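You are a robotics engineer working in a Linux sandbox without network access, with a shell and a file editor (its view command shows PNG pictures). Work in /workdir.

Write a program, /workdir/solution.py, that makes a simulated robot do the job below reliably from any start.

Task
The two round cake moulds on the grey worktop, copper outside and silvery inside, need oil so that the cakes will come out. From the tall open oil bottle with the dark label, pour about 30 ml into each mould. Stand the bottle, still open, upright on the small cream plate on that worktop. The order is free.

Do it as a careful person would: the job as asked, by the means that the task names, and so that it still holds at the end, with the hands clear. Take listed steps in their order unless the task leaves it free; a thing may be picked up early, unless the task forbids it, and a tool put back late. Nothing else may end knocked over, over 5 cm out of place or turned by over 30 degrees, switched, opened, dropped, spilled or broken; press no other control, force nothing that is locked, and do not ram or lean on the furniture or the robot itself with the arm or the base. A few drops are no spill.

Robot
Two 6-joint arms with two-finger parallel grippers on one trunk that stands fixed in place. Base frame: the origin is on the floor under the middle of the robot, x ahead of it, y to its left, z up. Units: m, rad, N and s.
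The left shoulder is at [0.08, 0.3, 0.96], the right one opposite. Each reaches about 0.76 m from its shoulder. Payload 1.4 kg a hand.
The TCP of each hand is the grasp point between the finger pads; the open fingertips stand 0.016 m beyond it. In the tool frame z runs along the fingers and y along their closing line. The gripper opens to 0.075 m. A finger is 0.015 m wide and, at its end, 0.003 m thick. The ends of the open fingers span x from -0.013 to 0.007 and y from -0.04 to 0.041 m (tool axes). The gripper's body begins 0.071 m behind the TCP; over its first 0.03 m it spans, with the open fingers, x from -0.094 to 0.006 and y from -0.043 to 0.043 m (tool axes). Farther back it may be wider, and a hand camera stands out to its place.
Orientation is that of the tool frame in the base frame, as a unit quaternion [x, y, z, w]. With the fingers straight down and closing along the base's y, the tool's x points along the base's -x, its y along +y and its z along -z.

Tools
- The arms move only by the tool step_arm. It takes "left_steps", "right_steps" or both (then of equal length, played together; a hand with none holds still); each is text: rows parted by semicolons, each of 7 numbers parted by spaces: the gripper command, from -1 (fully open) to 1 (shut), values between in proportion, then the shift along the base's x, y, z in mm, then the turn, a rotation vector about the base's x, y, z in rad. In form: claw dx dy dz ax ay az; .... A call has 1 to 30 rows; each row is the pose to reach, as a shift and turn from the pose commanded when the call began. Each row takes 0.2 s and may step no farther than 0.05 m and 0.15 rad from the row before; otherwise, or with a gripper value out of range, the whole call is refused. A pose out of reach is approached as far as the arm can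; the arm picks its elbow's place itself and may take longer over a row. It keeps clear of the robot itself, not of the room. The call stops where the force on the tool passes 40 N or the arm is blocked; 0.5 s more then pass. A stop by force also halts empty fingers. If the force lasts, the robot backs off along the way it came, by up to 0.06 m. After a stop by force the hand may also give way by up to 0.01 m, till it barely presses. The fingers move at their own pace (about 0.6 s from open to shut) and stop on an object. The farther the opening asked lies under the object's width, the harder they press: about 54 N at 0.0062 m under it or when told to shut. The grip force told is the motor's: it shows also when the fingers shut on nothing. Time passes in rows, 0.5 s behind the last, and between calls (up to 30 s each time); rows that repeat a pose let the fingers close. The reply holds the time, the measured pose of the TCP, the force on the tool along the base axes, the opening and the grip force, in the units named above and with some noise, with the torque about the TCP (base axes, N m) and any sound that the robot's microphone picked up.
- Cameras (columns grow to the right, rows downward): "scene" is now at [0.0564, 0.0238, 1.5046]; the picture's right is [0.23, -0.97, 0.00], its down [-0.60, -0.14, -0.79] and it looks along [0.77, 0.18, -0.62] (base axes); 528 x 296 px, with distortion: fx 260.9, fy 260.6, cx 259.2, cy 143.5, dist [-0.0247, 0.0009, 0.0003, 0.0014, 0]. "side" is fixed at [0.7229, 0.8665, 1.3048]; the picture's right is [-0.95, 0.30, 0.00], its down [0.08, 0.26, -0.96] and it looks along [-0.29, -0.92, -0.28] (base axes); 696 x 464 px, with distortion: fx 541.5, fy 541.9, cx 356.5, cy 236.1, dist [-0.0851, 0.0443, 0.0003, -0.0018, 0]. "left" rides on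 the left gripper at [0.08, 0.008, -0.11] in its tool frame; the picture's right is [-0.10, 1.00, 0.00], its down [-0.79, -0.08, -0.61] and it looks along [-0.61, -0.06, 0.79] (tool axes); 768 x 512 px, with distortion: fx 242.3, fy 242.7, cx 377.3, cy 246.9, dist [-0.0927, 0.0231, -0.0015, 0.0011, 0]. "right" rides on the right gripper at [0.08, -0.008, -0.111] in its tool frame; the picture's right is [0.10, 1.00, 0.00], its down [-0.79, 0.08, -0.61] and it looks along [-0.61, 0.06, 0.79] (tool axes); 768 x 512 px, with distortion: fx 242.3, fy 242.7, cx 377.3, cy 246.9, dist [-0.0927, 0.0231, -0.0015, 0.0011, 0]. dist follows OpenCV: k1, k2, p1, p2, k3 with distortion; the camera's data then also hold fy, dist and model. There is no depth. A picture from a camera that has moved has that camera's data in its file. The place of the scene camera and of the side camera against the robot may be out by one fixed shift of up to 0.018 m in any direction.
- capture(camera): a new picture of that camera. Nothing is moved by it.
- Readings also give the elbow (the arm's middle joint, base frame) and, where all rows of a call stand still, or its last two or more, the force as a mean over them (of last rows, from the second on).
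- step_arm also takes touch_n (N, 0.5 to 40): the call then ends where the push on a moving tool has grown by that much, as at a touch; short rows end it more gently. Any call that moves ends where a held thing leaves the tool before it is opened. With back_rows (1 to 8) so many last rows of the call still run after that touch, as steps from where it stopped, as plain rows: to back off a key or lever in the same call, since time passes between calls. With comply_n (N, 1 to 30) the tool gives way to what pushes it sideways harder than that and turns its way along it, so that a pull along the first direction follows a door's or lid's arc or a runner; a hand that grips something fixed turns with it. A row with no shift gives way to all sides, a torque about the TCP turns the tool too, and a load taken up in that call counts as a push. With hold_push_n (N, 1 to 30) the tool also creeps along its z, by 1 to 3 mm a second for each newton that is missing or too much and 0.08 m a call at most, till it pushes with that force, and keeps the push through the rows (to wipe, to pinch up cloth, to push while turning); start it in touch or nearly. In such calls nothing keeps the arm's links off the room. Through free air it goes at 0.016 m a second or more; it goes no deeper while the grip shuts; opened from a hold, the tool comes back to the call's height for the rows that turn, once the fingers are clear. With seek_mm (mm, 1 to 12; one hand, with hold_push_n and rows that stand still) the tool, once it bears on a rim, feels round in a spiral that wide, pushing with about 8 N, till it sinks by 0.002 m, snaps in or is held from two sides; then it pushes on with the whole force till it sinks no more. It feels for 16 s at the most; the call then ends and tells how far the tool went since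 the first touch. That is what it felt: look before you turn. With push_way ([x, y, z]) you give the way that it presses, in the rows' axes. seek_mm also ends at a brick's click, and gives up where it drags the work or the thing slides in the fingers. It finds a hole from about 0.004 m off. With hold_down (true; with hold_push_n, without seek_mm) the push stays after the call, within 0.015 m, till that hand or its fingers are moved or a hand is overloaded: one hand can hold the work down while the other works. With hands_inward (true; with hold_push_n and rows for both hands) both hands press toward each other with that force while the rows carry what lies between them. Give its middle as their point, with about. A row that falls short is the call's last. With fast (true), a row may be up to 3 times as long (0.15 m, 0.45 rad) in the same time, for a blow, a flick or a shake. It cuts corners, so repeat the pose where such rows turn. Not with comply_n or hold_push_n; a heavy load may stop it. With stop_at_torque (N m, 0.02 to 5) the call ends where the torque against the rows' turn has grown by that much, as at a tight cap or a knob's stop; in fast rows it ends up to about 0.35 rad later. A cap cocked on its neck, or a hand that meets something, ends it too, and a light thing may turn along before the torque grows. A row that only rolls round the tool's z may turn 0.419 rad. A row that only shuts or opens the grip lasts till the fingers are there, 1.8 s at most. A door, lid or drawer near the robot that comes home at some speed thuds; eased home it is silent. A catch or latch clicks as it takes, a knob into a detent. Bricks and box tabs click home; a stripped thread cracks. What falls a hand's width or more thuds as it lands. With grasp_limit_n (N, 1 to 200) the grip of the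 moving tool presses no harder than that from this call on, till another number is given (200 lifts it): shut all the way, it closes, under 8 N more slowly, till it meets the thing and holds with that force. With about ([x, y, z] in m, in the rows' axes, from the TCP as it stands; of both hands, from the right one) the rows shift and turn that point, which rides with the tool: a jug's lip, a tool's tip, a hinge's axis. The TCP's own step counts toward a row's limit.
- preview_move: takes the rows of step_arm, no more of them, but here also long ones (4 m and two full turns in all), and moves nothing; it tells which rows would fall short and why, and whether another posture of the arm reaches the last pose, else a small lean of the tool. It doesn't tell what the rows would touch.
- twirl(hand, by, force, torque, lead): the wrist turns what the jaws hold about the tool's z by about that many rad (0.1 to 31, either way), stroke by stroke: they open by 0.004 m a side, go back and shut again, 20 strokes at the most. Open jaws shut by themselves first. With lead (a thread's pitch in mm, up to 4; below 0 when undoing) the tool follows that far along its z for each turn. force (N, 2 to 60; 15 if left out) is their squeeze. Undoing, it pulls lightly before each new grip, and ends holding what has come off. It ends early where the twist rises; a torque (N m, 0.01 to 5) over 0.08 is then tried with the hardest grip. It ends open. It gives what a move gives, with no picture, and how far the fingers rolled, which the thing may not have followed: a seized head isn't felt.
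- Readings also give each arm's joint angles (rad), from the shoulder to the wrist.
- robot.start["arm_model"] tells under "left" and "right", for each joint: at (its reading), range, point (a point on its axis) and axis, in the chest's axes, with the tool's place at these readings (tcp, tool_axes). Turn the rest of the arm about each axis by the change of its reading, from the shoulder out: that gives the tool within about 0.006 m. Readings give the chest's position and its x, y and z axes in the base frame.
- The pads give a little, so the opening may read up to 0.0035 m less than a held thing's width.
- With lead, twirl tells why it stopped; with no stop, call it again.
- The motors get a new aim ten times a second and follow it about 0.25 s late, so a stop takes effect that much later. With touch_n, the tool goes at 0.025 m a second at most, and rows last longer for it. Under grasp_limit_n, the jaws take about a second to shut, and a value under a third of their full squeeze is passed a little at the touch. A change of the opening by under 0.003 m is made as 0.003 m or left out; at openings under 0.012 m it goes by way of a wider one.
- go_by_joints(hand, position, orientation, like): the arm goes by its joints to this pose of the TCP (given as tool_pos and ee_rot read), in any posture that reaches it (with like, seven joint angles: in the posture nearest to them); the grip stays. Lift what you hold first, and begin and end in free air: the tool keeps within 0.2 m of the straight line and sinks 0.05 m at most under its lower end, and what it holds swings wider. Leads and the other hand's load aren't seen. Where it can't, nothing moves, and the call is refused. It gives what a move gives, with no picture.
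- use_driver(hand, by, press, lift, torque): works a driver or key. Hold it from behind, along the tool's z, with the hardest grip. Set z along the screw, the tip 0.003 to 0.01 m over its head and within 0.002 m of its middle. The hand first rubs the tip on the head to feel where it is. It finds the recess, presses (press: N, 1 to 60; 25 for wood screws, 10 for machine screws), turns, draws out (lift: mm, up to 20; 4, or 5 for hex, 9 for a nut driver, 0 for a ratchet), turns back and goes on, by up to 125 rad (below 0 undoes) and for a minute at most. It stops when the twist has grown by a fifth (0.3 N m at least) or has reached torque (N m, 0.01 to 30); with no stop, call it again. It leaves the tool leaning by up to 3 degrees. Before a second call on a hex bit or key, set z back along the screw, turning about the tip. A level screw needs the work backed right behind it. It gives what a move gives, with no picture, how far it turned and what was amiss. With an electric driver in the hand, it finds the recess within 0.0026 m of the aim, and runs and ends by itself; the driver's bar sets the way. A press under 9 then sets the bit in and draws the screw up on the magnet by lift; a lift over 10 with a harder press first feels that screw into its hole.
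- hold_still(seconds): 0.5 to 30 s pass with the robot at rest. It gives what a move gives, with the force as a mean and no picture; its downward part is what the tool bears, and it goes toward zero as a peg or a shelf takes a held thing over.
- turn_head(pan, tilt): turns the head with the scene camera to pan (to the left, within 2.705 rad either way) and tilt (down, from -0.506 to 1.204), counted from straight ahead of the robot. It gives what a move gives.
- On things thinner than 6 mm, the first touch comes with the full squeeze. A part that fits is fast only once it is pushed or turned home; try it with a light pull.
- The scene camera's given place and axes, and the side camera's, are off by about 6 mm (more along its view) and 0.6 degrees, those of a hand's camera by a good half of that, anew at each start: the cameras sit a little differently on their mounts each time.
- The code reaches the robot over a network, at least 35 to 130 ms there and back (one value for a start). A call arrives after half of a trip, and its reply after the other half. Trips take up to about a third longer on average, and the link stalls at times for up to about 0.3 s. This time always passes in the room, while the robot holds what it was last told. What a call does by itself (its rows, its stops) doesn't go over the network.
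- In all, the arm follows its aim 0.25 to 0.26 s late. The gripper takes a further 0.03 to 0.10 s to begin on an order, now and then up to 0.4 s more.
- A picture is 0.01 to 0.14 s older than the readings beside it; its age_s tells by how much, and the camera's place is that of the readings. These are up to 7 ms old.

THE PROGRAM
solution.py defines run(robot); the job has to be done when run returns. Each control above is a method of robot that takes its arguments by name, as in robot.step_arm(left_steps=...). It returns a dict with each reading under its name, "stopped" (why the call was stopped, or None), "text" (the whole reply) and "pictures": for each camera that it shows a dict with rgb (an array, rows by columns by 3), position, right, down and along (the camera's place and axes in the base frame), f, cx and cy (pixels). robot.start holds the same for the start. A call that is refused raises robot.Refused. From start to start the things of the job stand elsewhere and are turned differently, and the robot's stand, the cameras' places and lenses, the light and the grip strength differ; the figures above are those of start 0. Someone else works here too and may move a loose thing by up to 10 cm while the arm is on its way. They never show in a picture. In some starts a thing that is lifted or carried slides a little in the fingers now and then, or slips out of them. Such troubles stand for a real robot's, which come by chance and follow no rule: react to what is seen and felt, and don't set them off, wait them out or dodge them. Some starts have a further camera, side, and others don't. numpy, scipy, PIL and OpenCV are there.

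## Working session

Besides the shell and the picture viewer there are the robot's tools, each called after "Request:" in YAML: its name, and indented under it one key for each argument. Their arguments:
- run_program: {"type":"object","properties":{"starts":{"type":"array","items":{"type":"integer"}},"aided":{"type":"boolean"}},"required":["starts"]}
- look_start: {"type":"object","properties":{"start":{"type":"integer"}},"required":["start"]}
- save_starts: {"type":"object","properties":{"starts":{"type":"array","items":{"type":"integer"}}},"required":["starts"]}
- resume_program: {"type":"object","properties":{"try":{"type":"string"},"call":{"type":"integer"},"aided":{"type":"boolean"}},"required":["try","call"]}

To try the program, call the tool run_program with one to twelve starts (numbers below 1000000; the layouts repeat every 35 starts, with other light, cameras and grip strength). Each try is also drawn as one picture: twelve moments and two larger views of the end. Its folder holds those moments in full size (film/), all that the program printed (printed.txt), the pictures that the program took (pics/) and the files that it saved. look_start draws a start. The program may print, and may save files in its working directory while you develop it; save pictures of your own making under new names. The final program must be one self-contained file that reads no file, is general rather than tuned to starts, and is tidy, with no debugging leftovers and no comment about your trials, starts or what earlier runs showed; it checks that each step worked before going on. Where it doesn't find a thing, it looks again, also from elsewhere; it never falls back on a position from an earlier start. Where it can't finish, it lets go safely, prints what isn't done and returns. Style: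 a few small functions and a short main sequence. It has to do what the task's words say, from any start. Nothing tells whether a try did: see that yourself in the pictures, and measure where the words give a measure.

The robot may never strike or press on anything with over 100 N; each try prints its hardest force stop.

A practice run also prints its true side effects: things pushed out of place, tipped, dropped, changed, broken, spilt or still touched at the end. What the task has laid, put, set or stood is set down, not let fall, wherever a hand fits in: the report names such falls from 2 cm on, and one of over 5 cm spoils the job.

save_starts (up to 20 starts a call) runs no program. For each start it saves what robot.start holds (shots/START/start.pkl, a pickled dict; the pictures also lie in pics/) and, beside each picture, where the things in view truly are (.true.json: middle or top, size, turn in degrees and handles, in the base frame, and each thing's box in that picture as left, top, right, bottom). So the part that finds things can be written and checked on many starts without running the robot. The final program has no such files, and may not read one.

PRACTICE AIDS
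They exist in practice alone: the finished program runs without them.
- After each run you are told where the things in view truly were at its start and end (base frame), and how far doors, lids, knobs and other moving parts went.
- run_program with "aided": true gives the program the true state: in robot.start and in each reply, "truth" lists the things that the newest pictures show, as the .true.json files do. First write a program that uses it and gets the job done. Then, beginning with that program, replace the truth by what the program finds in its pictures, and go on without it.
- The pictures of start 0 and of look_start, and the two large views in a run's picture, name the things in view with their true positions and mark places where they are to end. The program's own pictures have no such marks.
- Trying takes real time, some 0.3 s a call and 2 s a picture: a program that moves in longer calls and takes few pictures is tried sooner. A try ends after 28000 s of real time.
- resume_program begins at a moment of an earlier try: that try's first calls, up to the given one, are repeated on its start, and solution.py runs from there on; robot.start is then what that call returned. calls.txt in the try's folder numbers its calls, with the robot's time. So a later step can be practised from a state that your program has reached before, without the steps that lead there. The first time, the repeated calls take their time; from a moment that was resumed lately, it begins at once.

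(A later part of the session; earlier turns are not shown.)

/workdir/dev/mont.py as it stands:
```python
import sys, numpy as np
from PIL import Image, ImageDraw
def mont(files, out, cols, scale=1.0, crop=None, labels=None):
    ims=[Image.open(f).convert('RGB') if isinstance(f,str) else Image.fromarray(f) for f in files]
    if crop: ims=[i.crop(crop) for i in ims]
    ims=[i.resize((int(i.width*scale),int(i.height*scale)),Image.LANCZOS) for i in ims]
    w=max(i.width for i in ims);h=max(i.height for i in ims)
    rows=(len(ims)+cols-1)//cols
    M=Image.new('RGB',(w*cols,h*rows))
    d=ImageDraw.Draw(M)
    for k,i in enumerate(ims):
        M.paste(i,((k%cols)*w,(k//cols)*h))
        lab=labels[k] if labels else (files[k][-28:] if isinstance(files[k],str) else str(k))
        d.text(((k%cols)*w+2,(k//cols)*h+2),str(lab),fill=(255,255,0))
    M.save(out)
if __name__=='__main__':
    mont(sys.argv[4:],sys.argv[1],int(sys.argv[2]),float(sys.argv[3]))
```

```bash
cd /workdir; ls; ls dev runs; cat dev/base.py
```

```text
dev
pics
runs
shots
solution.py
start0
dev:
base.py
exp.py
jl.py
kin.py
lg.py
m1.png
m2.png
mk.sh
mont.py
reach.py
show.py
summ.py
t1.py
t2.py
t3.py
t4.py
t5.py
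t6.py
vis.py

runs:
003_start0
004_start0
005_start0
006_start10
006_start14
006_start16
006_start25
006_start29
006_start8
import time, pickle, numpy as np
from scipy.spatial.transform import Rotation as Rot
np.set_printoptions(precision=3,suppress=True,linewidth=160)
UP=np.array([0,0,1.0])
STIFF=np.array([80,80,80,80,10,10,10.0])
LOG=[]
def level(yaw,pitch=0.0,roll=0.0):
    return Rot.from_euler('ZYX',[yaw,pitch,roll])*Rot.from_euler('Y',np.pi/2)
class Arm:
    def __init__(s,robot,hand,grip=-1,load=0.0):
        s.robot=robot;s.hand=hand;s.r=robot.start;s.grip=grip;s.load=load
        st=robot.start if 'arm_model' in robot.start else pickle.load(open('/workdir/shots/0/start.pkl','rb'))
        s.m={k:np.array(v) for k,v in st['arm_model'][hand].items()};s.chest=np.array(st['chest position'])
        if hand+'_tool_pos' not in s.r: s.r=robot.hold_still(seconds=0.5)
        s.goal=(s.p,s.R);s.trim=np.zeros(6);s.cmd=s.command(s.p,s.R,s.load,s.trim)
    @property
    def p(s): return np.array(s.r[s.hand+'_tool_pos'])
    @property
    def R(s): return Rot.from_quat(s.r[s.hand+'_ee_rot'])
    @property
    def q(s): return np.array(s.r[s.hand+'_joint angles'])
    def chain(s,q):
        R,t,A,P=np.eye(3),s.chest,[],[]
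        for a,p,turn in zip(s.m['axis'],s.m['point'],Rot.from_rotvec(s.m['axis']*(q-s.m['at'])[:,None]).as_matrix()):
            A.append(R@a);P.append(R@p+t)
            t=t+R@(p-turn@p);R=R@turn
        tcp=R@s.m['tcp']+t
        return tcp,Rot.from_matrix(R@s.m['tool_axes'].T),np.c_[np.cross(A,tcp-np.array(P)),A].T
    def solve(s,p,R,q=None):
        q=s.q if q is None else q
        for _ in range(30):
            pp,RR,J=s.chain(q);e=np.r_[p-pp,(R*RR.inv()).as_rotvec()]
            if np.abs(e).max()<5e-4: break
            dq=J.T@np.linalg.solve(J@J.T+1e-4*np.eye(6),e)
            q=np.clip(q+dq/max(1,np.abs(dq).max()/0.4),*s.m['range'].T)
        return q,J,np.abs(e).max()
    def command(s,p,R,load,trim):
        d=trim.copy()
        if load:
            q,J,_=s.solve(p,R);d+=J@(J[2]*load/STIFF)
        return p+d[:3],Rot.from_rotvec(d[3:])*R
    def send(s,poses,**kw):
        rows=';'.join(' '.join(f'{x:.5f}' for x in [s.grip,*((p-s.cmd[0])*1000),*(R*s.cmd[1].inv()).as_rotvec()]) for p,R in poses)
        s.r=s.robot.step_arm(**{s.hand+'_steps':rows},**kw)
        s.cmd=poses[-1]
        LOG.append(dict(kind='move',hand=s.hand,cmd=(s.cmd[0],s.cmd[1].as_quat()),load=s.load,r={k:v for k,v in s.r.items() if k!='text'}))
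        return s.r
    def error(s): return np.r_[s.goal[0]-s.p,(s.goal[1]*s.R.inv()).as_rotvec()]
    def move(s,p=None,R=None,v=0.03,w=0.1,n=1,off=(0,0,0),load=None,trim=None,**kw):
        p0,R0=s.goal;R=R0 if R is None else R
        p0=p0+R0.apply(off);p=p0 if p is None else np.array(p,float)
        load=s.load if load is None else load;trim=s.trim if trim is None else trim
        rv=(R*R0.inv()).as_rotvec()
        n=int(max(n,np.ceil(np.linalg.norm(p-p0)/v),np.ceil(np.linalg.norm(rv)/w),np.ceil(abs(load-s.load))))
        P=[]
        for f in np.arange(1,n+1)/n:
            Rk=Rot.from_rotvec(rv*f)*R0
            s.goal=(p0+(p-p0)*f-Rk.apply(off),Rk)
            P.append(s.command(*s.goal,s.load+(load-s.load)*f,s.trim+(trim-s.trim)*f))
        s.load,s.trim=load,trim
        s.send(P,**kw);e=s.error()
        print(s.hand,n,'t',s.r['time_s'],'err',-e[:3]*1000,-np.degrees(e[3:]),s.r['stopped'] or '','F',s.r[s.hand+'_wrist_force'],'op',s.r[s.hand+'_opening'])
    def settle(s,tol=0.003,tries=3):
        for _ in range(tries):
            e=s.error()
            if np.linalg.norm(e[:3])<tol and np.linalg.norm(e[3:])<tol*4: break
            s.move(trim=s.trim+0.8*e)
    def roll(s,angle,w=0.1,n=1,hold=0):
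        n=int(max(n,np.ceil(abs(angle)/w)));c=np.array([-0.044,0,0])
        def turned(pose,a):
            R=pose[1]*Rot.from_rotvec([0,0,a]);return pose[0]+pose[1].apply(c)-R.apply(c),R
        P=[turned(s.cmd,angle*k/n) for k in range(1,n+1)]
        s.goal=turned(s.goal,angle);s.send(P+P[-1:]*hold)
        print('roll t',s.r['time_s'],'tilt %.2f'%s.tilt,s.q)
    @property
    def tilt(s): return np.degrees(np.arccos(-s.R.apply([1,0,0])[2]))
def snap(robot,cam,tag=''):
    r=robot.capture(camera=cam);b=things(r,'oil bottle')
    LOG.append(dict(kind='pic',cam=cam,tag=tag,pic=r['pictures'][cam],truth=r.get('truth')))
    print('  pic',len([l for l in LOG if l['kind']=='pic'])-1,cam,tag,[(t['centre'],t['tilt'],t['foot_top_z']) for t in b]);return r
def dump(name='log.pkl'): pickle.dump(LOG,open(name,'wb'))
def watch(L,target,yaw,pitch,dist,up=0.2):
    R=level(yaw,pitch)
    d=R.apply([-np.sin(up),0,np.cos(up)])
    cam=np.array(target)-dist*d
    p=cam-R.apply([0.08,0.008,-0.11]);print('watch',p,L.solve(p,R)[::2])
    return L.move(p,R)
def things(r,name): return [t for t in r.get('truth',[]) if t['name']==name]
```

```bash
cd /workdir; cat dev/vis.py; cat dev/exp.py; cat dev/mk.sh; cat dev/lg.py
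```

```text
import cv2, numpy as np
from scipy.spatial.transform import Rotation as Rot
from scipy.optimize import least_squares
UP=np.array([0,0,1.0])
class View:
    def __init__(s,pic):
        s.rgb=np.asarray(pic['rgb']);s.at=np.array(pic['position'],float)
        s.axes=Rot.from_matrix(np.array([pic['right'],pic['down'],pic['along']]).T).as_matrix()
        s.K=np.array([[pic['f'],0,pic['cx']],[0,pic.get('fy',pic['f']),pic['cy']],[0,0,1]])
        s.dist=np.array(pic.get('dist',np.zeros(5)),float)
    def pixels(s,P):
        c=(np.asarray(P)-s.at)@s.axes
        z=np.maximum(c[...,2],1e-3);x=c[...,0]/z;y=c[...,1]/z
        r=np.minimum(x*x+y*y,9);k1,k2,p1,p2,k3=s.dist
        g=1+r*(k1+r*(k2+r*k3))
        return np.stack([s.K[0,0]*(x*g+2*p1*x*y+p2*(r+2*x*x))+s.K[0,2],s.K[1,1]*(y*g+2*p2*x*y+p1*(r+2*y*y))+s.K[1,2]],-1)
    def rays(s,uv):
        xy=cv2.undistortPointsIter(np.asarray(uv,float).reshape(-1,1,2),s.K,s.dist,None,None,(3,40,1e-4))[:,0]
        d=np.c_[xy,np.ones(len(xy))]@s.axes.T
        return d/np.linalg.norm(d,axis=1,keepdims=True)
    def sample(s,P,img=None):
        uv=s.pixels(P).astype(np.float32)
        img=s.rgb.astype(np.float32) if img is None else img
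        return cv2.remap(img,uv[...,0],uv[...,1],cv2.INTER_LINEAR,borderMode=cv2.BORDER_CONSTANT,borderValue=(np.nan,)*3)
def manhattan(v,prior=None,hand=False,span=8):
    g=cv2.cvtColor(v.rgb,cv2.COLOR_RGB2GRAY)
    seg=cv2.createLineSegmentDetector().detect(g)[0][:,0]
    ln=np.hypot(seg[:,0]-seg[:,2],seg[:,1]-seg[:,3]);keep=ln>20
    if hand:
        x,y=(((seg[:,:2]+seg[:,2:])/2-v.K[:2,2])/v.K[0,0]).T
        keep&=np.abs(x)>np.where(y>-0.2,0.8,0.5)
    seg=seg[keep];ln=ln[keep]
    n=np.cross(v.rays(seg[:,:2]),v.rays(seg[:,2:]));n/=np.linalg.norm(n,axis=1,keepdims=True)
    prior=np.zeros(3) if prior is None else prior
    g=np.radians(np.arange(-span,span+0.1,1.0));G=prior+np.stack(np.meshgrid(g,g,g),-1).reshape(-1,3)
    e=np.abs(n@Rot.from_rotvec(G).as_matrix().transpose(0,2,1)).min(2)
    d=G[np.argmax(np.exp(-(e/0.015)**2)@ln)]
    for sc in(0.012,0.008,0.005,0.005):
        m=Rot.from_rotvec(d).apply(n);k=np.abs(m).argmin(1);r=m[np.arange(len(m)),k];J=np.cross(m,np.eye(3)[k])
        w=ln/50/(1+(r/sc)**2)**2;pw=(0.004/np.radians(span/3))**2
        d=d+np.linalg.solve((J.T*w)@J+pw*np.eye(3),-(J.T*w)@r+pw*(prior-d))
    return d
FINGER=np.array([[-0.019,0.0375,-0.009],[-0.007,0.0375,0.011],[0.006,0.0375,0.016],[0.006,0.039,0.016],[0.006,0.043,-0.008],[0.006,0.052,-0.035]])
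def cube(half,step):
    g=np.arange(-half,half+1e-9,step);return np.stack(np.meshgrid(g,g,g),-1).reshape(-1,3)
def mount_shift(v,p,R):
    t=np.r_[np.linspace(0,1.9,10),2.5,np.linspace(3.05,5,10)]
    line=np.stack([np.interp(t,np.arange(6),c) for c in FINGER.T],1)
    out=np.where(t[:,None]<2,[0,-1,0],np.where(t[:,None]>3,[0,1,0],[0,0,2.5]))
    line,out=(np.r_[a,a*[1,-1,1]] for a in(line,out))
    g=logimg(v).mean(2);best=np.zeros(3)
    for half,step in((0.012,0.001),(0.0015,0.00025)):
        S=best+cube(half,step);w=step*0.7+0.0005
        a,b=(v.sample(p+(line+k*w*out-S[:,None])@R.as_matrix().T,g) for k in(1,-1))
        sc=np.tanh((a-b)/1.0).mean(1);best=S[sc.argmax()]
    return best,sc.max()
TOP=0.89
PROFILE=np.array([[0,0.027],[0.005,0.030],[0.21,0.030],[0.225,0.0285],[0.24,0.024],[0.255,0.0175],[0.27,0.012],[0.338,0.0115]])
def logimg(v):
    L=np.log(v.rgb.astype(np.float32)+6)
    c=L-L.mean(2,keepdims=True);lit=(v.rgb.min(2)>45)&(v.rgb.max(2)<230)
    return L-np.median(c[lit&(np.abs(c).max(2)<0.15)],axis=0).astype(np.float32)
def outline(v,foot,axis,z,out):
    """points at height z on the outline, pushed out by `out` (in radii); shape (n, 2*len(z), 3)"""
    u=foot-v.at;u=u-axis*(u*axis).sum(-1,keepdims=True);D=np.linalg.norm(u,axis=-1,keepdims=True)
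    w=np.cross(u/D,axis);r=np.interp(z,*PROFILE.T)
    r=r/np.sqrt(np.maximum(1-(r/D)**2,0.3))
    mid=foot[:,None]+z[:,None]*axis[...,None,:]
    side=(r*out[0]+out[1]*np.linalg.norm(mid-v.at,axis=-1)/v.K[0,0])[...,None]*w[:,None]
    return np.concatenate([mid-side,mid+side],1)
def edge_score(v,L,foot,axis,z,px=1.2):
    a=v.sample(outline(v,foot,axis,z,(1,-px)),L);b=v.sample(outline(v,foot,axis,z,(1,px)),L)
    return np.nan_to_num(np.tanh(np.abs(a-b).mean(-1)/0.2)).mean(1)
def amber(L):
    r,g,b=np.moveaxis(L,-1,0)
    return np.clip(np.minimum(g-b,2*(r-g)+0.1)/0.3,0,1)*np.clip((1.6*(g-b)-(r-g))/0.15,0,1)
def bottle_score(v,L,foot):
    A=amber(L);zo=np.linspace(0.012,0.044,5);zl=np.linspace(0.06,0.18,10)
    def mean(img,z,outs):
        s=np.concatenate([v.sample(outline(v,foot,UP,z,(o,0)),img) for o in outs],1)
        return np.nansum(s,1)/np.maximum(np.isfinite(s).sum(1),0.3*s.shape[1])
    oil=mean(A,zo,(0.2,0.5,0.8))-mean(A,zo,(1.3,1.6))
    grey=L.mean(2);dark=np.clip((np.percentile(grey,60)-0.5-grey)/0.5,0,1)
    label=mean(dark,zl,(0.2,0.5,0.8))
    edge=edge_score(v,L,foot,UP,np.linspace(0.01,0.33,33))
    return oil,label,edge
def grid(c,half,step,z=TOP):
    xs=np.arange(-half[0],half[0]+1e-6,step);ys=np.arange(-half[1],half[1]+1e-6,step)
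    return np.stack(np.broadcast_arrays(c[0]+xs[:,None],c[1]+ys[None,:],z),-1).reshape(-1,3)
def bottle_total(v,L,foot):
    o,l,e=bottle_score(v,L,foot);return np.sqrt(np.clip(o,0,0.6))*np.sqrt(np.clip(l,0,0.5))*e
def find_bottle(v,c,half):
    L=logimg(v);G=grid(c,half,0.004);s=bottle_total(v,L,G);best=G[s.argmax()]
    G=grid(best,(0.012,0.012),0.0007);e=edge_score(v,L,G,UP,np.linspace(0.01,0.21,65))
    return G[e.argmax()],s.max(),e.max()
def trued(pic):
    v=View(pic);v.turn=Rot.from_rotvec(manhattan(v));v.axes=v.turn.as_matrix()@v.axes;return v
def ring(v,c,r,z,a0=-np.pi,a1=np.pi,n=32):
    d=v.at-c;a=np.arctan2(d[:,1],d[:,0])[:,None]+np.linspace(a0,a1,n,endpoint=a1-a0<6)
    return c[:,None]+np.stack([r*np.cos(a),r*np.sin(a),np.full_like(a,z)],-1)
def copper(L):
    r,g,b=np.moveaxis(L,-1,0)
    return np.clip((r-g-0.05)/0.2,0,1)*np.clip((1.3*(r-g)-(g-b))/0.1,0,1)
def contrast(v,L,P,Q,scale=0.2): return np.nan_to_num(np.tanh(np.abs(v.sample(P,L)-v.sample(Q,L)).mean(-1)/scale)).mean(1)
def mould_parts(v,L,c):
    C=copper(L);m=lambda P:np.nan_to_num(v.sample(P,C)).mean(1)
    wall=np.mean([m(ring(v,c,0.044+0.44*z,z,-0.8,0.8,7)) for z in(0.012,0.03,0.05,0.068)],0)
    rest=np.maximum(m(ring(v,c,0.06,0,-0.8,0.8,7)),m(ring(v,c,0.062,0.082,n=12)))
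    rim=contrast(v,L,ring(v,c,0.076,0.082),ring(v,c,0.085,0.082))
    g=L.mean(2)
    floor=np.nan_to_num(np.tanh((v.sample(ring(v,c,0.037,0.003,1.7,4.6,12),g)-v.sample(ring(v,c,0.047,0.003,1.7,4.6,12),g))/0.3)).mean(1)
    return wall-rest,rim,floor
def mould_score(v,L,c):
    w,r,f=mould_parts(v,L,c);return np.sqrt(np.clip(w,0,0.5))*(r+0.5*np.clip(f,0,1))
def plate_score(v,L,c):
    g=L.mean(2);s=lambda r:v.sample(ring(v,c,r,0.021),g)
    inner=np.concatenate([s(r) for r in(0.02,0.04,0.07)],1)
    step=np.nan_to_num(np.tanh((s(0.085)-s(0.095))/0.25)).mean(1)
    even=np.nan_to_num(np.exp(-((inner-np.median(s(0.082),axis=1)[:,None])/0.5)**2)).mean(1)
    return np.clip(step,0,1)*even
def find(v,score,c,half,n=1,step=0.005):
    L=logimg(v);G=grid(c,half,step);s=score(v,L,G);out=[]
    for _ in range(n):
        F=grid(G[s.argmax()],(step*1.5,)*2,0.001);f=score(v,L,F);out.append((F[f.argmax()],f.max()))
        s[np.linalg.norm(G-out[-1][0],axis=1)<0.13]=0
    return out
class Hand(Arm):
    turn=None;mount=np.zeros(3)
    @property
    def T(s): return Rot.from_rotvec(np.zeros(3) if s.turn is None else s.turn)
    def go(s,p,R,**kw): s.move(p,s.T.inv()*R,trim=np.zeros(6),**kw)
    def look(s,tag='',mount=False):
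        r=snap(s.robot,s.hand,tag);v=View(r['pictures'][s.hand])
        if mount: s.mount,sc=mount_shift(v,s.p,s.R);print('mount',s.mount*1000,sc)
        s.turn=manhattan(v,s.turn,True,8 if s.turn is None else 3);print('turn',np.degrees(s.turn))
        v.at=s.p+s.T.apply(v.at-s.p+s.R.apply(s.mount));v.axes=s.T.as_matrix()@v.axes
        LOG[-1].update(at=v.at,axes=v.axes,p=s.p,R=(s.T*s.R).as_quat(),turn=s.turn,mount=s.mount,q=s.q,t=s.r['time_s'])
        return v
PITCH=np.radians(4);H=0.127
def bpose(yaw,tilt=0,lean=0): return Rot.from_euler('ZYX',[yaw,lean,-tilt])*level(0,PITCH)
def along(z): return level(0,PITCH).inv().apply([0,0,z-H])
def head(robot,tag):
    r=snap(robot,'scene',tag);return trued(r['pictures']['scene']),r
def terr(r,p,name): return min([(p-t['centre'])[:2]*1000 for t in r['truth'] if name in t['name']] or [np.zeros(2)],key=np.linalg.norm).round()
def survey(v,r):
    b,sc,e=find_bottle(v,(0.68,-0.05),(0.22,0.45))
    M=find(v,mould_score,(0.65,0),(0.25,0.55),3);Pl=find(v,plate_score,(0.65,0),(0.25,0.55),2)
    print('SURVEY B',terr(r,b,'oil'),'%.2f'%sc,'M',*['%s %.2f'%(terr(r,p,'mould'),f) for p,f in M[:2]],'(%.2f)'%M[2][1],'P',terr(r,Pl[0][0],'plate'),'%.2f (%.2f)'%(Pl[0][1],Pl[1][1]))
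    return b,sorted([p for p,f in M[:2]],key=lambda p:p[1]),Pl[0][0]
def pick(robot):
    A=Hand(robot,'right');L=Hand(robot,'left')
    A.move([0.31,-0.36,0.98]);A.go([0.36,-0.38,1.12],level(0.5,0.85))
    L.move([0.31,0.33,0.95]);L.move([0.26,0.46,0.97])
    robot.turn_head(pan=0.0,tilt=0.72)
    b,M,P=survey(*head(robot,'survey'))
    A.look('over')
    yaw=np.arctan2(b[1]+0.3,b[0]-0.06)*0.6;u=np.array([np.cos(yaw),np.sin(yaw),0])
    A.go(b-0.19*u+(H+0.02)*UP,level(yaw,PITCH));v=A.look('far',True)
    b,sc,e=find_bottle(v,b,(0.11,0.11));print('FAR',sc,e,terr(LOG[-1],b,'oil'))
    A.go(b-0.075*u+(H+0.01)*UP,level(yaw,PITCH));A.settle();v=A.look('near')
    b,sc,e=find_bottle(v,b,(0.02,0.02));print('NEAR',sc,e,terr(LOG[-1],b,'oil'))
    A.move(b-0.055*u+H*UP,A.T.inv()*level(yaw,PITCH));A.settle(0.002)
    A.move(b+0.002*u+H*UP,v=0.015);A.settle(0.002);A.look('in')
    A.grip=1;A.move(n=5);A.look('shut')
    A.move(load=5.6);A.go(A.goal[0]+[0,0,0.08],bpose(yaw),v=0.015);A.look('lifted')
    return A,L,M,P
def gauge_pics(A,m,yaw,tag,combos):
    p=m+Rot.from_euler('Z',yaw).apply([0,-0.21,0.235])
    for tilt,lean in combos:
        A.go(p,bpose(yaw,np.radians(tilt),np.radians(lean)));A.move(n=5);A.look(f'{tag} {tilt} {lean}')
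#!/bin/sh
cat /workdir/dev/base.py /workdir/dev/vis.py /workdir/dev/exp.py - > /workdir/solution.py
import sys,glob,pickle,numpy as np
sys.path.insert(0,'/workdir/dev')
from mont import mont
def load(run,name='log.pkl'):
    d=glob.glob(f'/workdir/runs/{run}*')[0]
    return pickle.load(open(glob.glob(f'{d}/**/{name}',recursive=True)[0],'rb'))
def pics(run): return [l for l in load(run) if l['kind']=='pic']
if __name__=='__main__':
    run,cols,scale,crop=sys.argv[1],int(sys.argv[2]),float(sys.argv[3]),sys.argv[4]
    crop=None if crop=='-' else tuple(map(int,crop.split(',')))
    P=pics(run);ims=[];labs=[]
    for n in map(int,sys.argv[5:]):
        a=P[n]['pic']['rgb']
        if P[n]['cam'] in('left','right'): a=a[::-1,::-1].copy()
        ims.append(a);labs.append(f"{n} {P[n]['cam']} {P[n]['tag']}")
    mont(ims,'/workdir/dev/m1.png',cols,scale,crop,labs)
```

```bash
cd /workdir; tail -22 solution.py; for s in 8 16; do echo == $s; cut -c1-170 runs/006_start$s/printed.txt | head -50; done
```

```text
    A.move(load=5.6);A.go(A.goal[0]+[0,0,0.08],bpose(yaw),v=0.015);A.look('lifted')
    return A,L,M,P
def gauge_pics(A,m,yaw,tag,combos):
    p=m+Rot.from_euler('Z',yaw).apply([0,-0.21,0.235])
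    for tilt,lean in combos:
        A.go(p,bpose(yaw,np.radians(tilt),np.radians(lean)));A.move(n=5);A.look(f'{tag} {tilt} {lean}')
def run(robot):
  try:
    A,L,M,P=pick(robot)
    m=np.array(sorted(things(robot.start,'copper cake mould'),key=lambda t:t['centre'][1])[0]['centre']);m[2]=TOP
    yaw=-0.15
    gauge_pics(A,m,yaw,'g0',[(0,0),(35,0),(50,-5),(50,5),(50,0)])
    for k,tilt in enumerate((93,95)):
        A.go(m+[0,-0.015,0.205],bpose(yaw,np.radians(86)),off=along(0.338));A.settle(0.006);A.look('pre')
        if k==0: survey(*head(robot,'pre'))
        now=lambda:np.degrees(np.arccos((A.T*A.R).apply(along(H+1))[2]))
        A.roll(np.radians(now()-90),hold=3);A.look('90')
        A.roll(np.radians(now()-tilt),hold=15);print('TILT',now());A.look(f'pour {tilt}')
        A.roll(np.radians(12),hold=3)
        gauge_pics(A,m,yaw,f'g{k+1}',[(50,0),(35,0),(20,0)])
    head(robot,'end')
  finally: dump()
== 8
right 5 t 1.7 err [ 1.7  0.8 -1.4] [-0. -0. -0.]  F [3.5, -0.1, -0.3] op 0.075
right 9 t 4.2 err [-0.4 -0.9 -1.5] [-0.364  0.371 -0.036]  F [-3.1, 2.1, -3.0] op 0.075
left 4 t 5.7 err [ 2.7 -2.1 -1.9] [ 0.    -0.114  0.115]  F [6.2, 0.3, 2.2] op 0.075
left 5 t 7.3 err [-0.5 -2.7 -1. ] [ 0.114 -0.229  0.115]  F [-3.0, -1.8, -1.7] op 0.075
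  pic 0 scene survey [([0.758, -0.189, 1.059], 0, [0.89, 1.228])]
SURVEY B [-8. 14.] 0.43 M [ 9. 14.] 0.87 [11. 18.] 0.82 (0.45) P [ 3. 11.] 0.90 (0.40)
  pic 1 right over [([0.758, -0.189, 1.059], 0, [0.89, 1.228])]
turn [ 3.585  3.276 -4.313]
right 10 t 16.8 err [-1.498 -1.299 -2.   ] [-0.481  0.677  0.027]  F [-5.6, -0.9, -0.6] op 0.075
  pic 2 right far [([0.758, -0.189, 1.059], 0, [0.89, 1.228])]
mount [-4.5 -1.5 -0.5] 0.5773013
turn [ 4.73   2.8   -1.102]
FAR 0.21840377803102 0.9288107 [13.  0.]
right 5 t 19.6 err [-1.634  1.753  6.6  ] [ 0.224 -0.604  0.481]  F [-10.6, -1.0, 0.0] op 0.075
right 1 t 20.4 err [-0.234  1.353  0.8  ] [ 0.114 -0.12   0.541]  F [0.1, 0.8, 0.2] op 0.075
  pic 3 right near [([0.758, -0.189, 1.059], 0, [0.89, 1.228])]
turn [ 5.026  2.554 -0.99 ]
NEAR 0.09645967433809924 0.85118467 [ 2. -4.]
right 1 t 21.7 err [-1.618  1.306 -1.9  ] [ 0.261  0.493 -0.092]  F [-6.6, -0.2, 0.8] op 0.075
right 1 t 22.5 err [ 0.082 -0.894  0.9  ] [-0.103 -0.094  0.016]  F [-3.8, -0.7, 0.5] op 0.075
right 4 t 23.9 err [ 2.112 -1.415  3.6  ] [ 0.015 -0.739 -0.035]  F [-12.4, -1.5, -0.8] op 0.075
right 1 t 24.6 err [ 1.512 -0.615  0.2  ] [-0.116  0.06  -0.153]  F [-3.8, -0.4, 0.3] op 0.075
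  pic 4 right in [([0.758, -0.189, 1.059], 0, [0.89, 1.228])]
turn [ 5.102  2.574 -1.214]
right 5 t 26.6 err [1.512 0.385 0.5  ] [-0.353 -0.023  0.102]  F [-2.5, -0.1, 0.3] op 0.0592
  pic 5 right shut [([0.758, -0.19, 1.059], 0, [0.89, 1.228])]
turn [ 5.016  2.577 -0.599]
right 6 t 28.9 err [6.612 2.185 6.6  ] [-0.298 -0.921 -0.022]  F [-7.2, -1.4, -2.7] op 0.0592
right 6 t 31.2 err [ 4.612  0.285 17.2  ] [ 0.261 -2.564  0.111]  F [-9.0, -1.3, -2.1] op 0.0593
  pic 6 right lifted [([0.759, -0.191, 1.06], 5, [0.888, 1.232])]
turn [ 5.087  2.962 -0.877]
right 6 t 33.2 err [8.282 5.042 4.3  ] [ 0.575 -0.574  1.001]  F [9.8, 2.7, -3.2] op 0.0592
right 5 t 34.8 err [8.282 5.142 4.2  ] [ 0.575 -0.574  1.001]  F [5.7, 2.3, -3.7] op 0.0592
  pic 7 right g0 0 0 [([0.593, -0.198, 1.077], 2, [0.907, 1.247])]
turn [ 4.661  1.314 -0.661]
right 7 t 37.0 err [1.082 0.242 6.5  ] [ 1.893 -1.467  0.261]  F [-4.5, -2.2, -6.6] op 0.0592
right 5 t 38.6 err [1.082 0.342 6.7  ] [ 1.839 -1.512  0.374]  F [-4.2, -3.5, -6.0] op 0.0592
  pic 8 right g0 35 0 [([0.583, -0.227, 1.085], 32, [0.919, 1.251])]
turn [ 4.588  0.953 -0.75 ]
right 3 t 40.0 err [ 3.482  0.042 15.7  ] [ 2.908 -2.708  0.403]  F [0.0, -0.3, -2.1] op 0.0592
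right 5 t 41.7 err [ 3.382  0.042 15.6  ] [ 3.025 -2.608  0.444]  F [1.0, -1.4, -2.4] op 0.0592
  pic 9 right g0 50 -5 [([0.587, -0.235, 1.098], 46, [0.951, 1.246])]
turn [ 4.604  0.834 -0.075]
right 2 t 43.0 err [4.182 1.342 3.3  ] [ 2.424 -1.988 -0.003]  F [-7.2, -4.2, -8.8] op 0.0592
right 5 t 44.6 err [4.382 1.642 4.2  ] [ 2.518 -2.108 -0.04 ]  F [-1.5, -2.4, -7.6] op 0.0592
  pic 10 right g0 50 5 [([0.581, -0.233, 1.089], 47, [0.941, 1.236])]
turn [ 4.501  0.816 -0.786]
right 1 t 45.6 err [5.682 2.242 9.9  ] [ 2.861 -2.221  0.026]  F [6.4, 2.4, -2.0] op 0.0592
right 5 t 47.2 err [5.382 2.542 8.9  ] [ 2.764 -2.102  0.058]  F [4.2, 1.1, -4.2] op 0.0592
  pic 11 right g0 50 0 [([0.586, -0.232, 1.092], 46, [0.944, 1.241])]
== 16
right 5 t 1.7 err [ 2.8  0.2 -2.5] [-0.116  0.229  0.   ]  F [3.3, 0.1, 0.2] op 0.075
right 9 t 4.3 err [ 1.1 -1.6 -1.9] [-0.221  0.407 -0.1  ]  F [2.8, -1.2, 2.2] op 0.075
left 4 t 5.8 err [ 1.6 -0.3 -0.7] [-0.    -0.     0.115]  F [4.5, -0.6, 1.4] op 0.075
left 5 t 7.3 err [-1.4 -0.4 -1.8] [0.344 0.112 0.116]  F [-1.3, -2.1, -1.6] op 0.075
  pic 0 scene survey [([0.707, -0.197, 1.059], 0, [0.89, 1.228])]
SURVEY B [-20.  -6.] 0.39 M [-12.  -4.] 0.85 [-15.  -4.] 0.81 (0.41) P [-18.  -0.] 0.86 (0.44)
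  pic 1 right over [([0.707, -0.197, 1.059], 0, [0.89, 1.228])]
turn [-0.022  0.797  1.894]
right 10 t 17.2 err [ 0.093 -0.212  5.9  ] [-0.171 -0.369  0.349]  F [0.7, -0.8, 3.3] op 0.075
  pic 2 right far [([0.707, -0.197, 1.059], 0, [0.89, 1.228])]
mount [-2.   -2.5   1.75] 0.5377873
turn [-3.16   1.999  0.389]
FAR 0.465710020231575 0.9167767 [-20.   0.]
right 4 t 19.7 err [-2.918  0.203  1.3  ] [-0.2   -0.402 -0.054]  F [-5.3, 0.1, 0.3] op 0.075
right 1 t 20.5 err [0.182 0.503 1.4  ] [-0.119 -0.478 -0.142]  F [-4.1, -0.7, 0.4] op 0.075
  pic 3 right near [([0.707, -0.197, 1.059], 0, [0.89, 1.228])]
turn [-3.061  2.082  0.495]
NEAR 0.41613071601250057 0.90741545 [-6. -2.]
right 2 t 21.9 err [-0.033 -0.138  3.   ] [-0.031 -0.154 -0.023]  F [-7.2, 0.2, -0.4] op 0.075
right 1 t 22.6 err [ 0.567 -0.038 -0.6  ] [-0.127  0.168 -0.095]  F [-4.6, -0.2, 0.3] op 0.075
right 4 t 24.1 err [-0.092  0.316  1.7  ] [-0.113 -0.156 -0.103]  F [-8.8, -1.1, 0.8] op 0.075
  pic 4 right in [([0.707, -0.197, 1.059], 0, [0.89, 1.228])]
turn [-2.961  2.096  0.582]
right 5 t 26.0 err [0.108 0.816 2.2  ] [-0.025 -0.162  0.301]  F [-4.3, -0.8, 1.6] op 0.0601
  pic 5 right shut [([0.707, -0.198, 1.059], 0, [0.89, 1.228])]
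turn [-2.863  2.199  0.663]
right 6 t 28.0 err [6.708 1.816 7.5  ] [ 0.258 -1.121  0.193]  F [-7.4, -0.7, -6.1] op 0.0601
right 6 t 30.3 err [  2.908   0.916 -59.2  ] [-1.24   8.594  0.138] stopped in row 6 (right hand): the arm was blocked; the commanded pose is now the measured one F [-0.4
  pic 6 right lifted [([0.716, -0.198, 1.075], 9, [0.902, 1.247])]
turn [-2.847  2.276  0.901]
right 5 t 32.0 err [  5.382   1.442 -76.7  ] [ 1.37  10.555  0.949]  F [8.4, 0.7, -4.6] op 0.0594
right 5 t 33.6 err [  5.382   1.442 -77.   ] [ 1.37  10.555  0.949]  F [5.7, 1.1, -4.0] op 0.0594
  pic 7 right g0 0 0 [([0.614, -0.253, 1.085], 11, [0.912, 1.258])]
turn [-2.79   3.165  0.884]
right 7 t 36.0 err [  0.382   0.142 -73.5  ] [ 1.649  8.458 -5.913]  F [-5.3, -2.4, -7.6] op 0.0594
right 5 t 37.6 err [  0.082   0.542 -73.5  ] [ 1.574  8.487 -5.832]  F [-3.7, -1.5, -5.2] op 0.0594
  pic 8 right g0 35 0 [([0.614, -0.225, 1.082], 37, [0.928, 1.237])]
turn [-3.061  3.248  0.836]
right 3 t 39.0 err [  2.882   0.642 -64.8  ] [ 2.511  5.156 -8.436]  F [1.1, 0.6, -0.1] op 0.0596
right 5 t 40.6 err [  2.782   0.442 -64.6  ] [ 2.47   5.021 -8.566]  F [0.7, -1.9, -3.0] op 0.0594
  pic 9 right g0 50 -5 [([0.615, -0.219, 1.081], 49, [0.942, 1.22])]
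turn [-3.318  3.023  0.383]
right 2 t 41.8 err [  4.182   3.942 -84.4  ] [-0.386  6.816 -8.387]  F [0.1, -0.1, -9.1] op 0.0594
right 5 t 43.4 err [  4.282   3.842 -84.1  ] [-0.386  6.816 -8.387]  F [0.3, 0.6, -6.7] op 0.0594
  pic 10 right g0 50 5 [([0.62, -0.213, 1.058], 53, [0.931, 1.185])]
turn [-2.999  3.523  1.102]
right 1 t 44.4 err [  6.582   3.142 -70.5  ] [ 1.828  5.656 -8.176]  F [4.1, 1.3, -3.6] op 0.0594
right 5 t 46.0 err [  6.482   3.142 -70.5  ] [ 1.937  5.683 -8.273]  F [2.8, 0.2, -3.4] op 0.0594
  pic 11 right g0 50 0 [([0.621, -0.216, 1.074], 50, [0.938, 1.209])]
turn [-3.216  3.222  0.639]
```

```bash
cd /workdir; grep -n "blocked" runs/006_start*/printed.txt | cut -c1-330; for s in 10 14 25 29; do echo == $s; grep -E "SURVEY|FAR|NEAR|mount|lifted" runs/006_start$s/printed.txt | cut -c1-150; done; sed -n 1,30p runs/006_start16/calls.txt | cut -c1-250
```

```text
runs/006_start16/printed.txt:28:right 6 t 30.3 err [  2.908   0.916 -59.2  ] [-1.24   8.594  0.138] stopped in row 6 (right hand): the arm was blocked; the commanded pose is now the measured one F [-0.4, -0.3, -2.9] op 0.0601
runs/006_start29/printed.txt:28:right 6 t 29.7 err [  1.504   0.968 -64.5  ] [-1.105  8.853  0.216] stopped in row 6 (right hand): the arm was blocked; the commanded pose is now the measured one F [1.8, 0.6, -3.6] op 0.0595
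== 10
SURVEY B [49. 16.] 0.43 M [12. 14.] 0.95 [15. 15.] 0.86 (0.35) P [ 8. 17.] 0.90 (0.36)
mount [-5.75 -5.    0.5 ] 0.57319117
FAR 0.4333132032100344 0.8502191 [6. 1.]
NEAR 0.37104060913328396 0.83569527 [ 6. -1.]
  pic 6 right lifted [([0.583, -0.029, 1.128], 0, [0.958, 1.297])]
SURVEY B [ 203. -119.] 0.25 M [ 8. 12.] 0.99 [10. 12.] 0.85 (0.45) P [ 103. -224.] 0.38 (0.33)
== 14
SURVEY B [-4. 15.] 0.43 M [ 1. 14.] 0.98 [ 2. 17.] 0.87 (0.47) P [-3. 10.] 0.92 (0.37)
mount [-0.75  3.25 -3.5 ] 0.5694919
FAR 0.3531339782447886 0.79113996 [-1.  1.]
NEAR 0.3876059344786445 0.7476141 [1. 0.]
  pic 6 right lifted [([0.597, 0.0, 1.124], 1, [0.954, 1.294])]
SURVEY B [ 110. -186.] 0.34 M [ 3. 14.] 0.95 [ 3. 17.] 0.89 (0.49) P [-2.  8.] 0.45 (0.38)
== 25
SURVEY B [-6. -4.] 0.43 M [-8. -6.] 0.94 [-6. -3.] 0.89 (0.50) P [-9.  5.] 0.93 (0.40)
mount [-1.    2.25 -3.  ] 0.50447327
FAR 0.433146207767124 0.88559043 [-8. -2.]
NEAR 0.3457601194430597 0.9034655 [-5. -2.]
  pic 6 right lifted [([0.589, -0.207, 1.13], 0, [0.961, 1.299])]
SURVEY B [155. -23.] 0.21 M [-6. -4.] 0.94 [-8. -7.] 0.93 (0.47) P [345. 686.] 0.37 (0.35)
== 29
SURVEY B [ 33. -20.] 0.41 M [ 8. -5.] 0.94 [ 8. -6.] 0.90 (0.44) P [ 3. -4.] 0.93 (0.41)
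mount [-3.5 -3.   2.5] 0.5206242
FAR 0.2517574867632013 0.7911115 [-19.  -1.]
NEAR 0.2834734852437258 0.8270349 [-3. -1.]
  pic 6 right lifted [([0.718, -0.202, 1.069], 10, [0.897, 1.242])]
1 1.7 s step_arm
2 4.3 s step_arm
3 5.8 s step_arm
4 7.3 s step_arm
5 8.7 s turn_head
6 8.7 s capture
7 14.4 s capture
8 17.2 s step_arm
9 17.3 s capture
10 19.7 s step_arm
11 20.5 s step_arm
12 20.5 s capture
13 21.9 s step_arm
14 22.6 s step_arm
15 24.1 s step_arm
16 24.1 s capture
17 26.0 s step_arm
18 26.1 s capture
19 28.0 s step_arm
20 30.3 s step_arm
21 30.3 s capture
22 32.0 s step_arm
23 33.6 s step_arm
24 33.7 s capture
25 36.0 s step_arm
26 37.6 s step_arm
27 37.7 s capture
28 39.0 s step_arm
29 40.6 s step_arm
30 40.7 s capture
```

```bash
cd /workdir; ls runs/006_start16 runs/006_start16/film; python dev/lg.py 006_start16 2 1 - 5 6 0 7
```

```text
runs/006_start16:
calls.txt
film
film.png
log.pkl
pics
printed.txt
solution.py

runs/006_start16/film:
00_0s.png
01_6s.png
02_9s.png
03_9s.png
04_14s.png
05_20s.png
06_26s.png
07_32s.png
08_38s.png
09_38s.png
10_43s.png
11_48s.png
```

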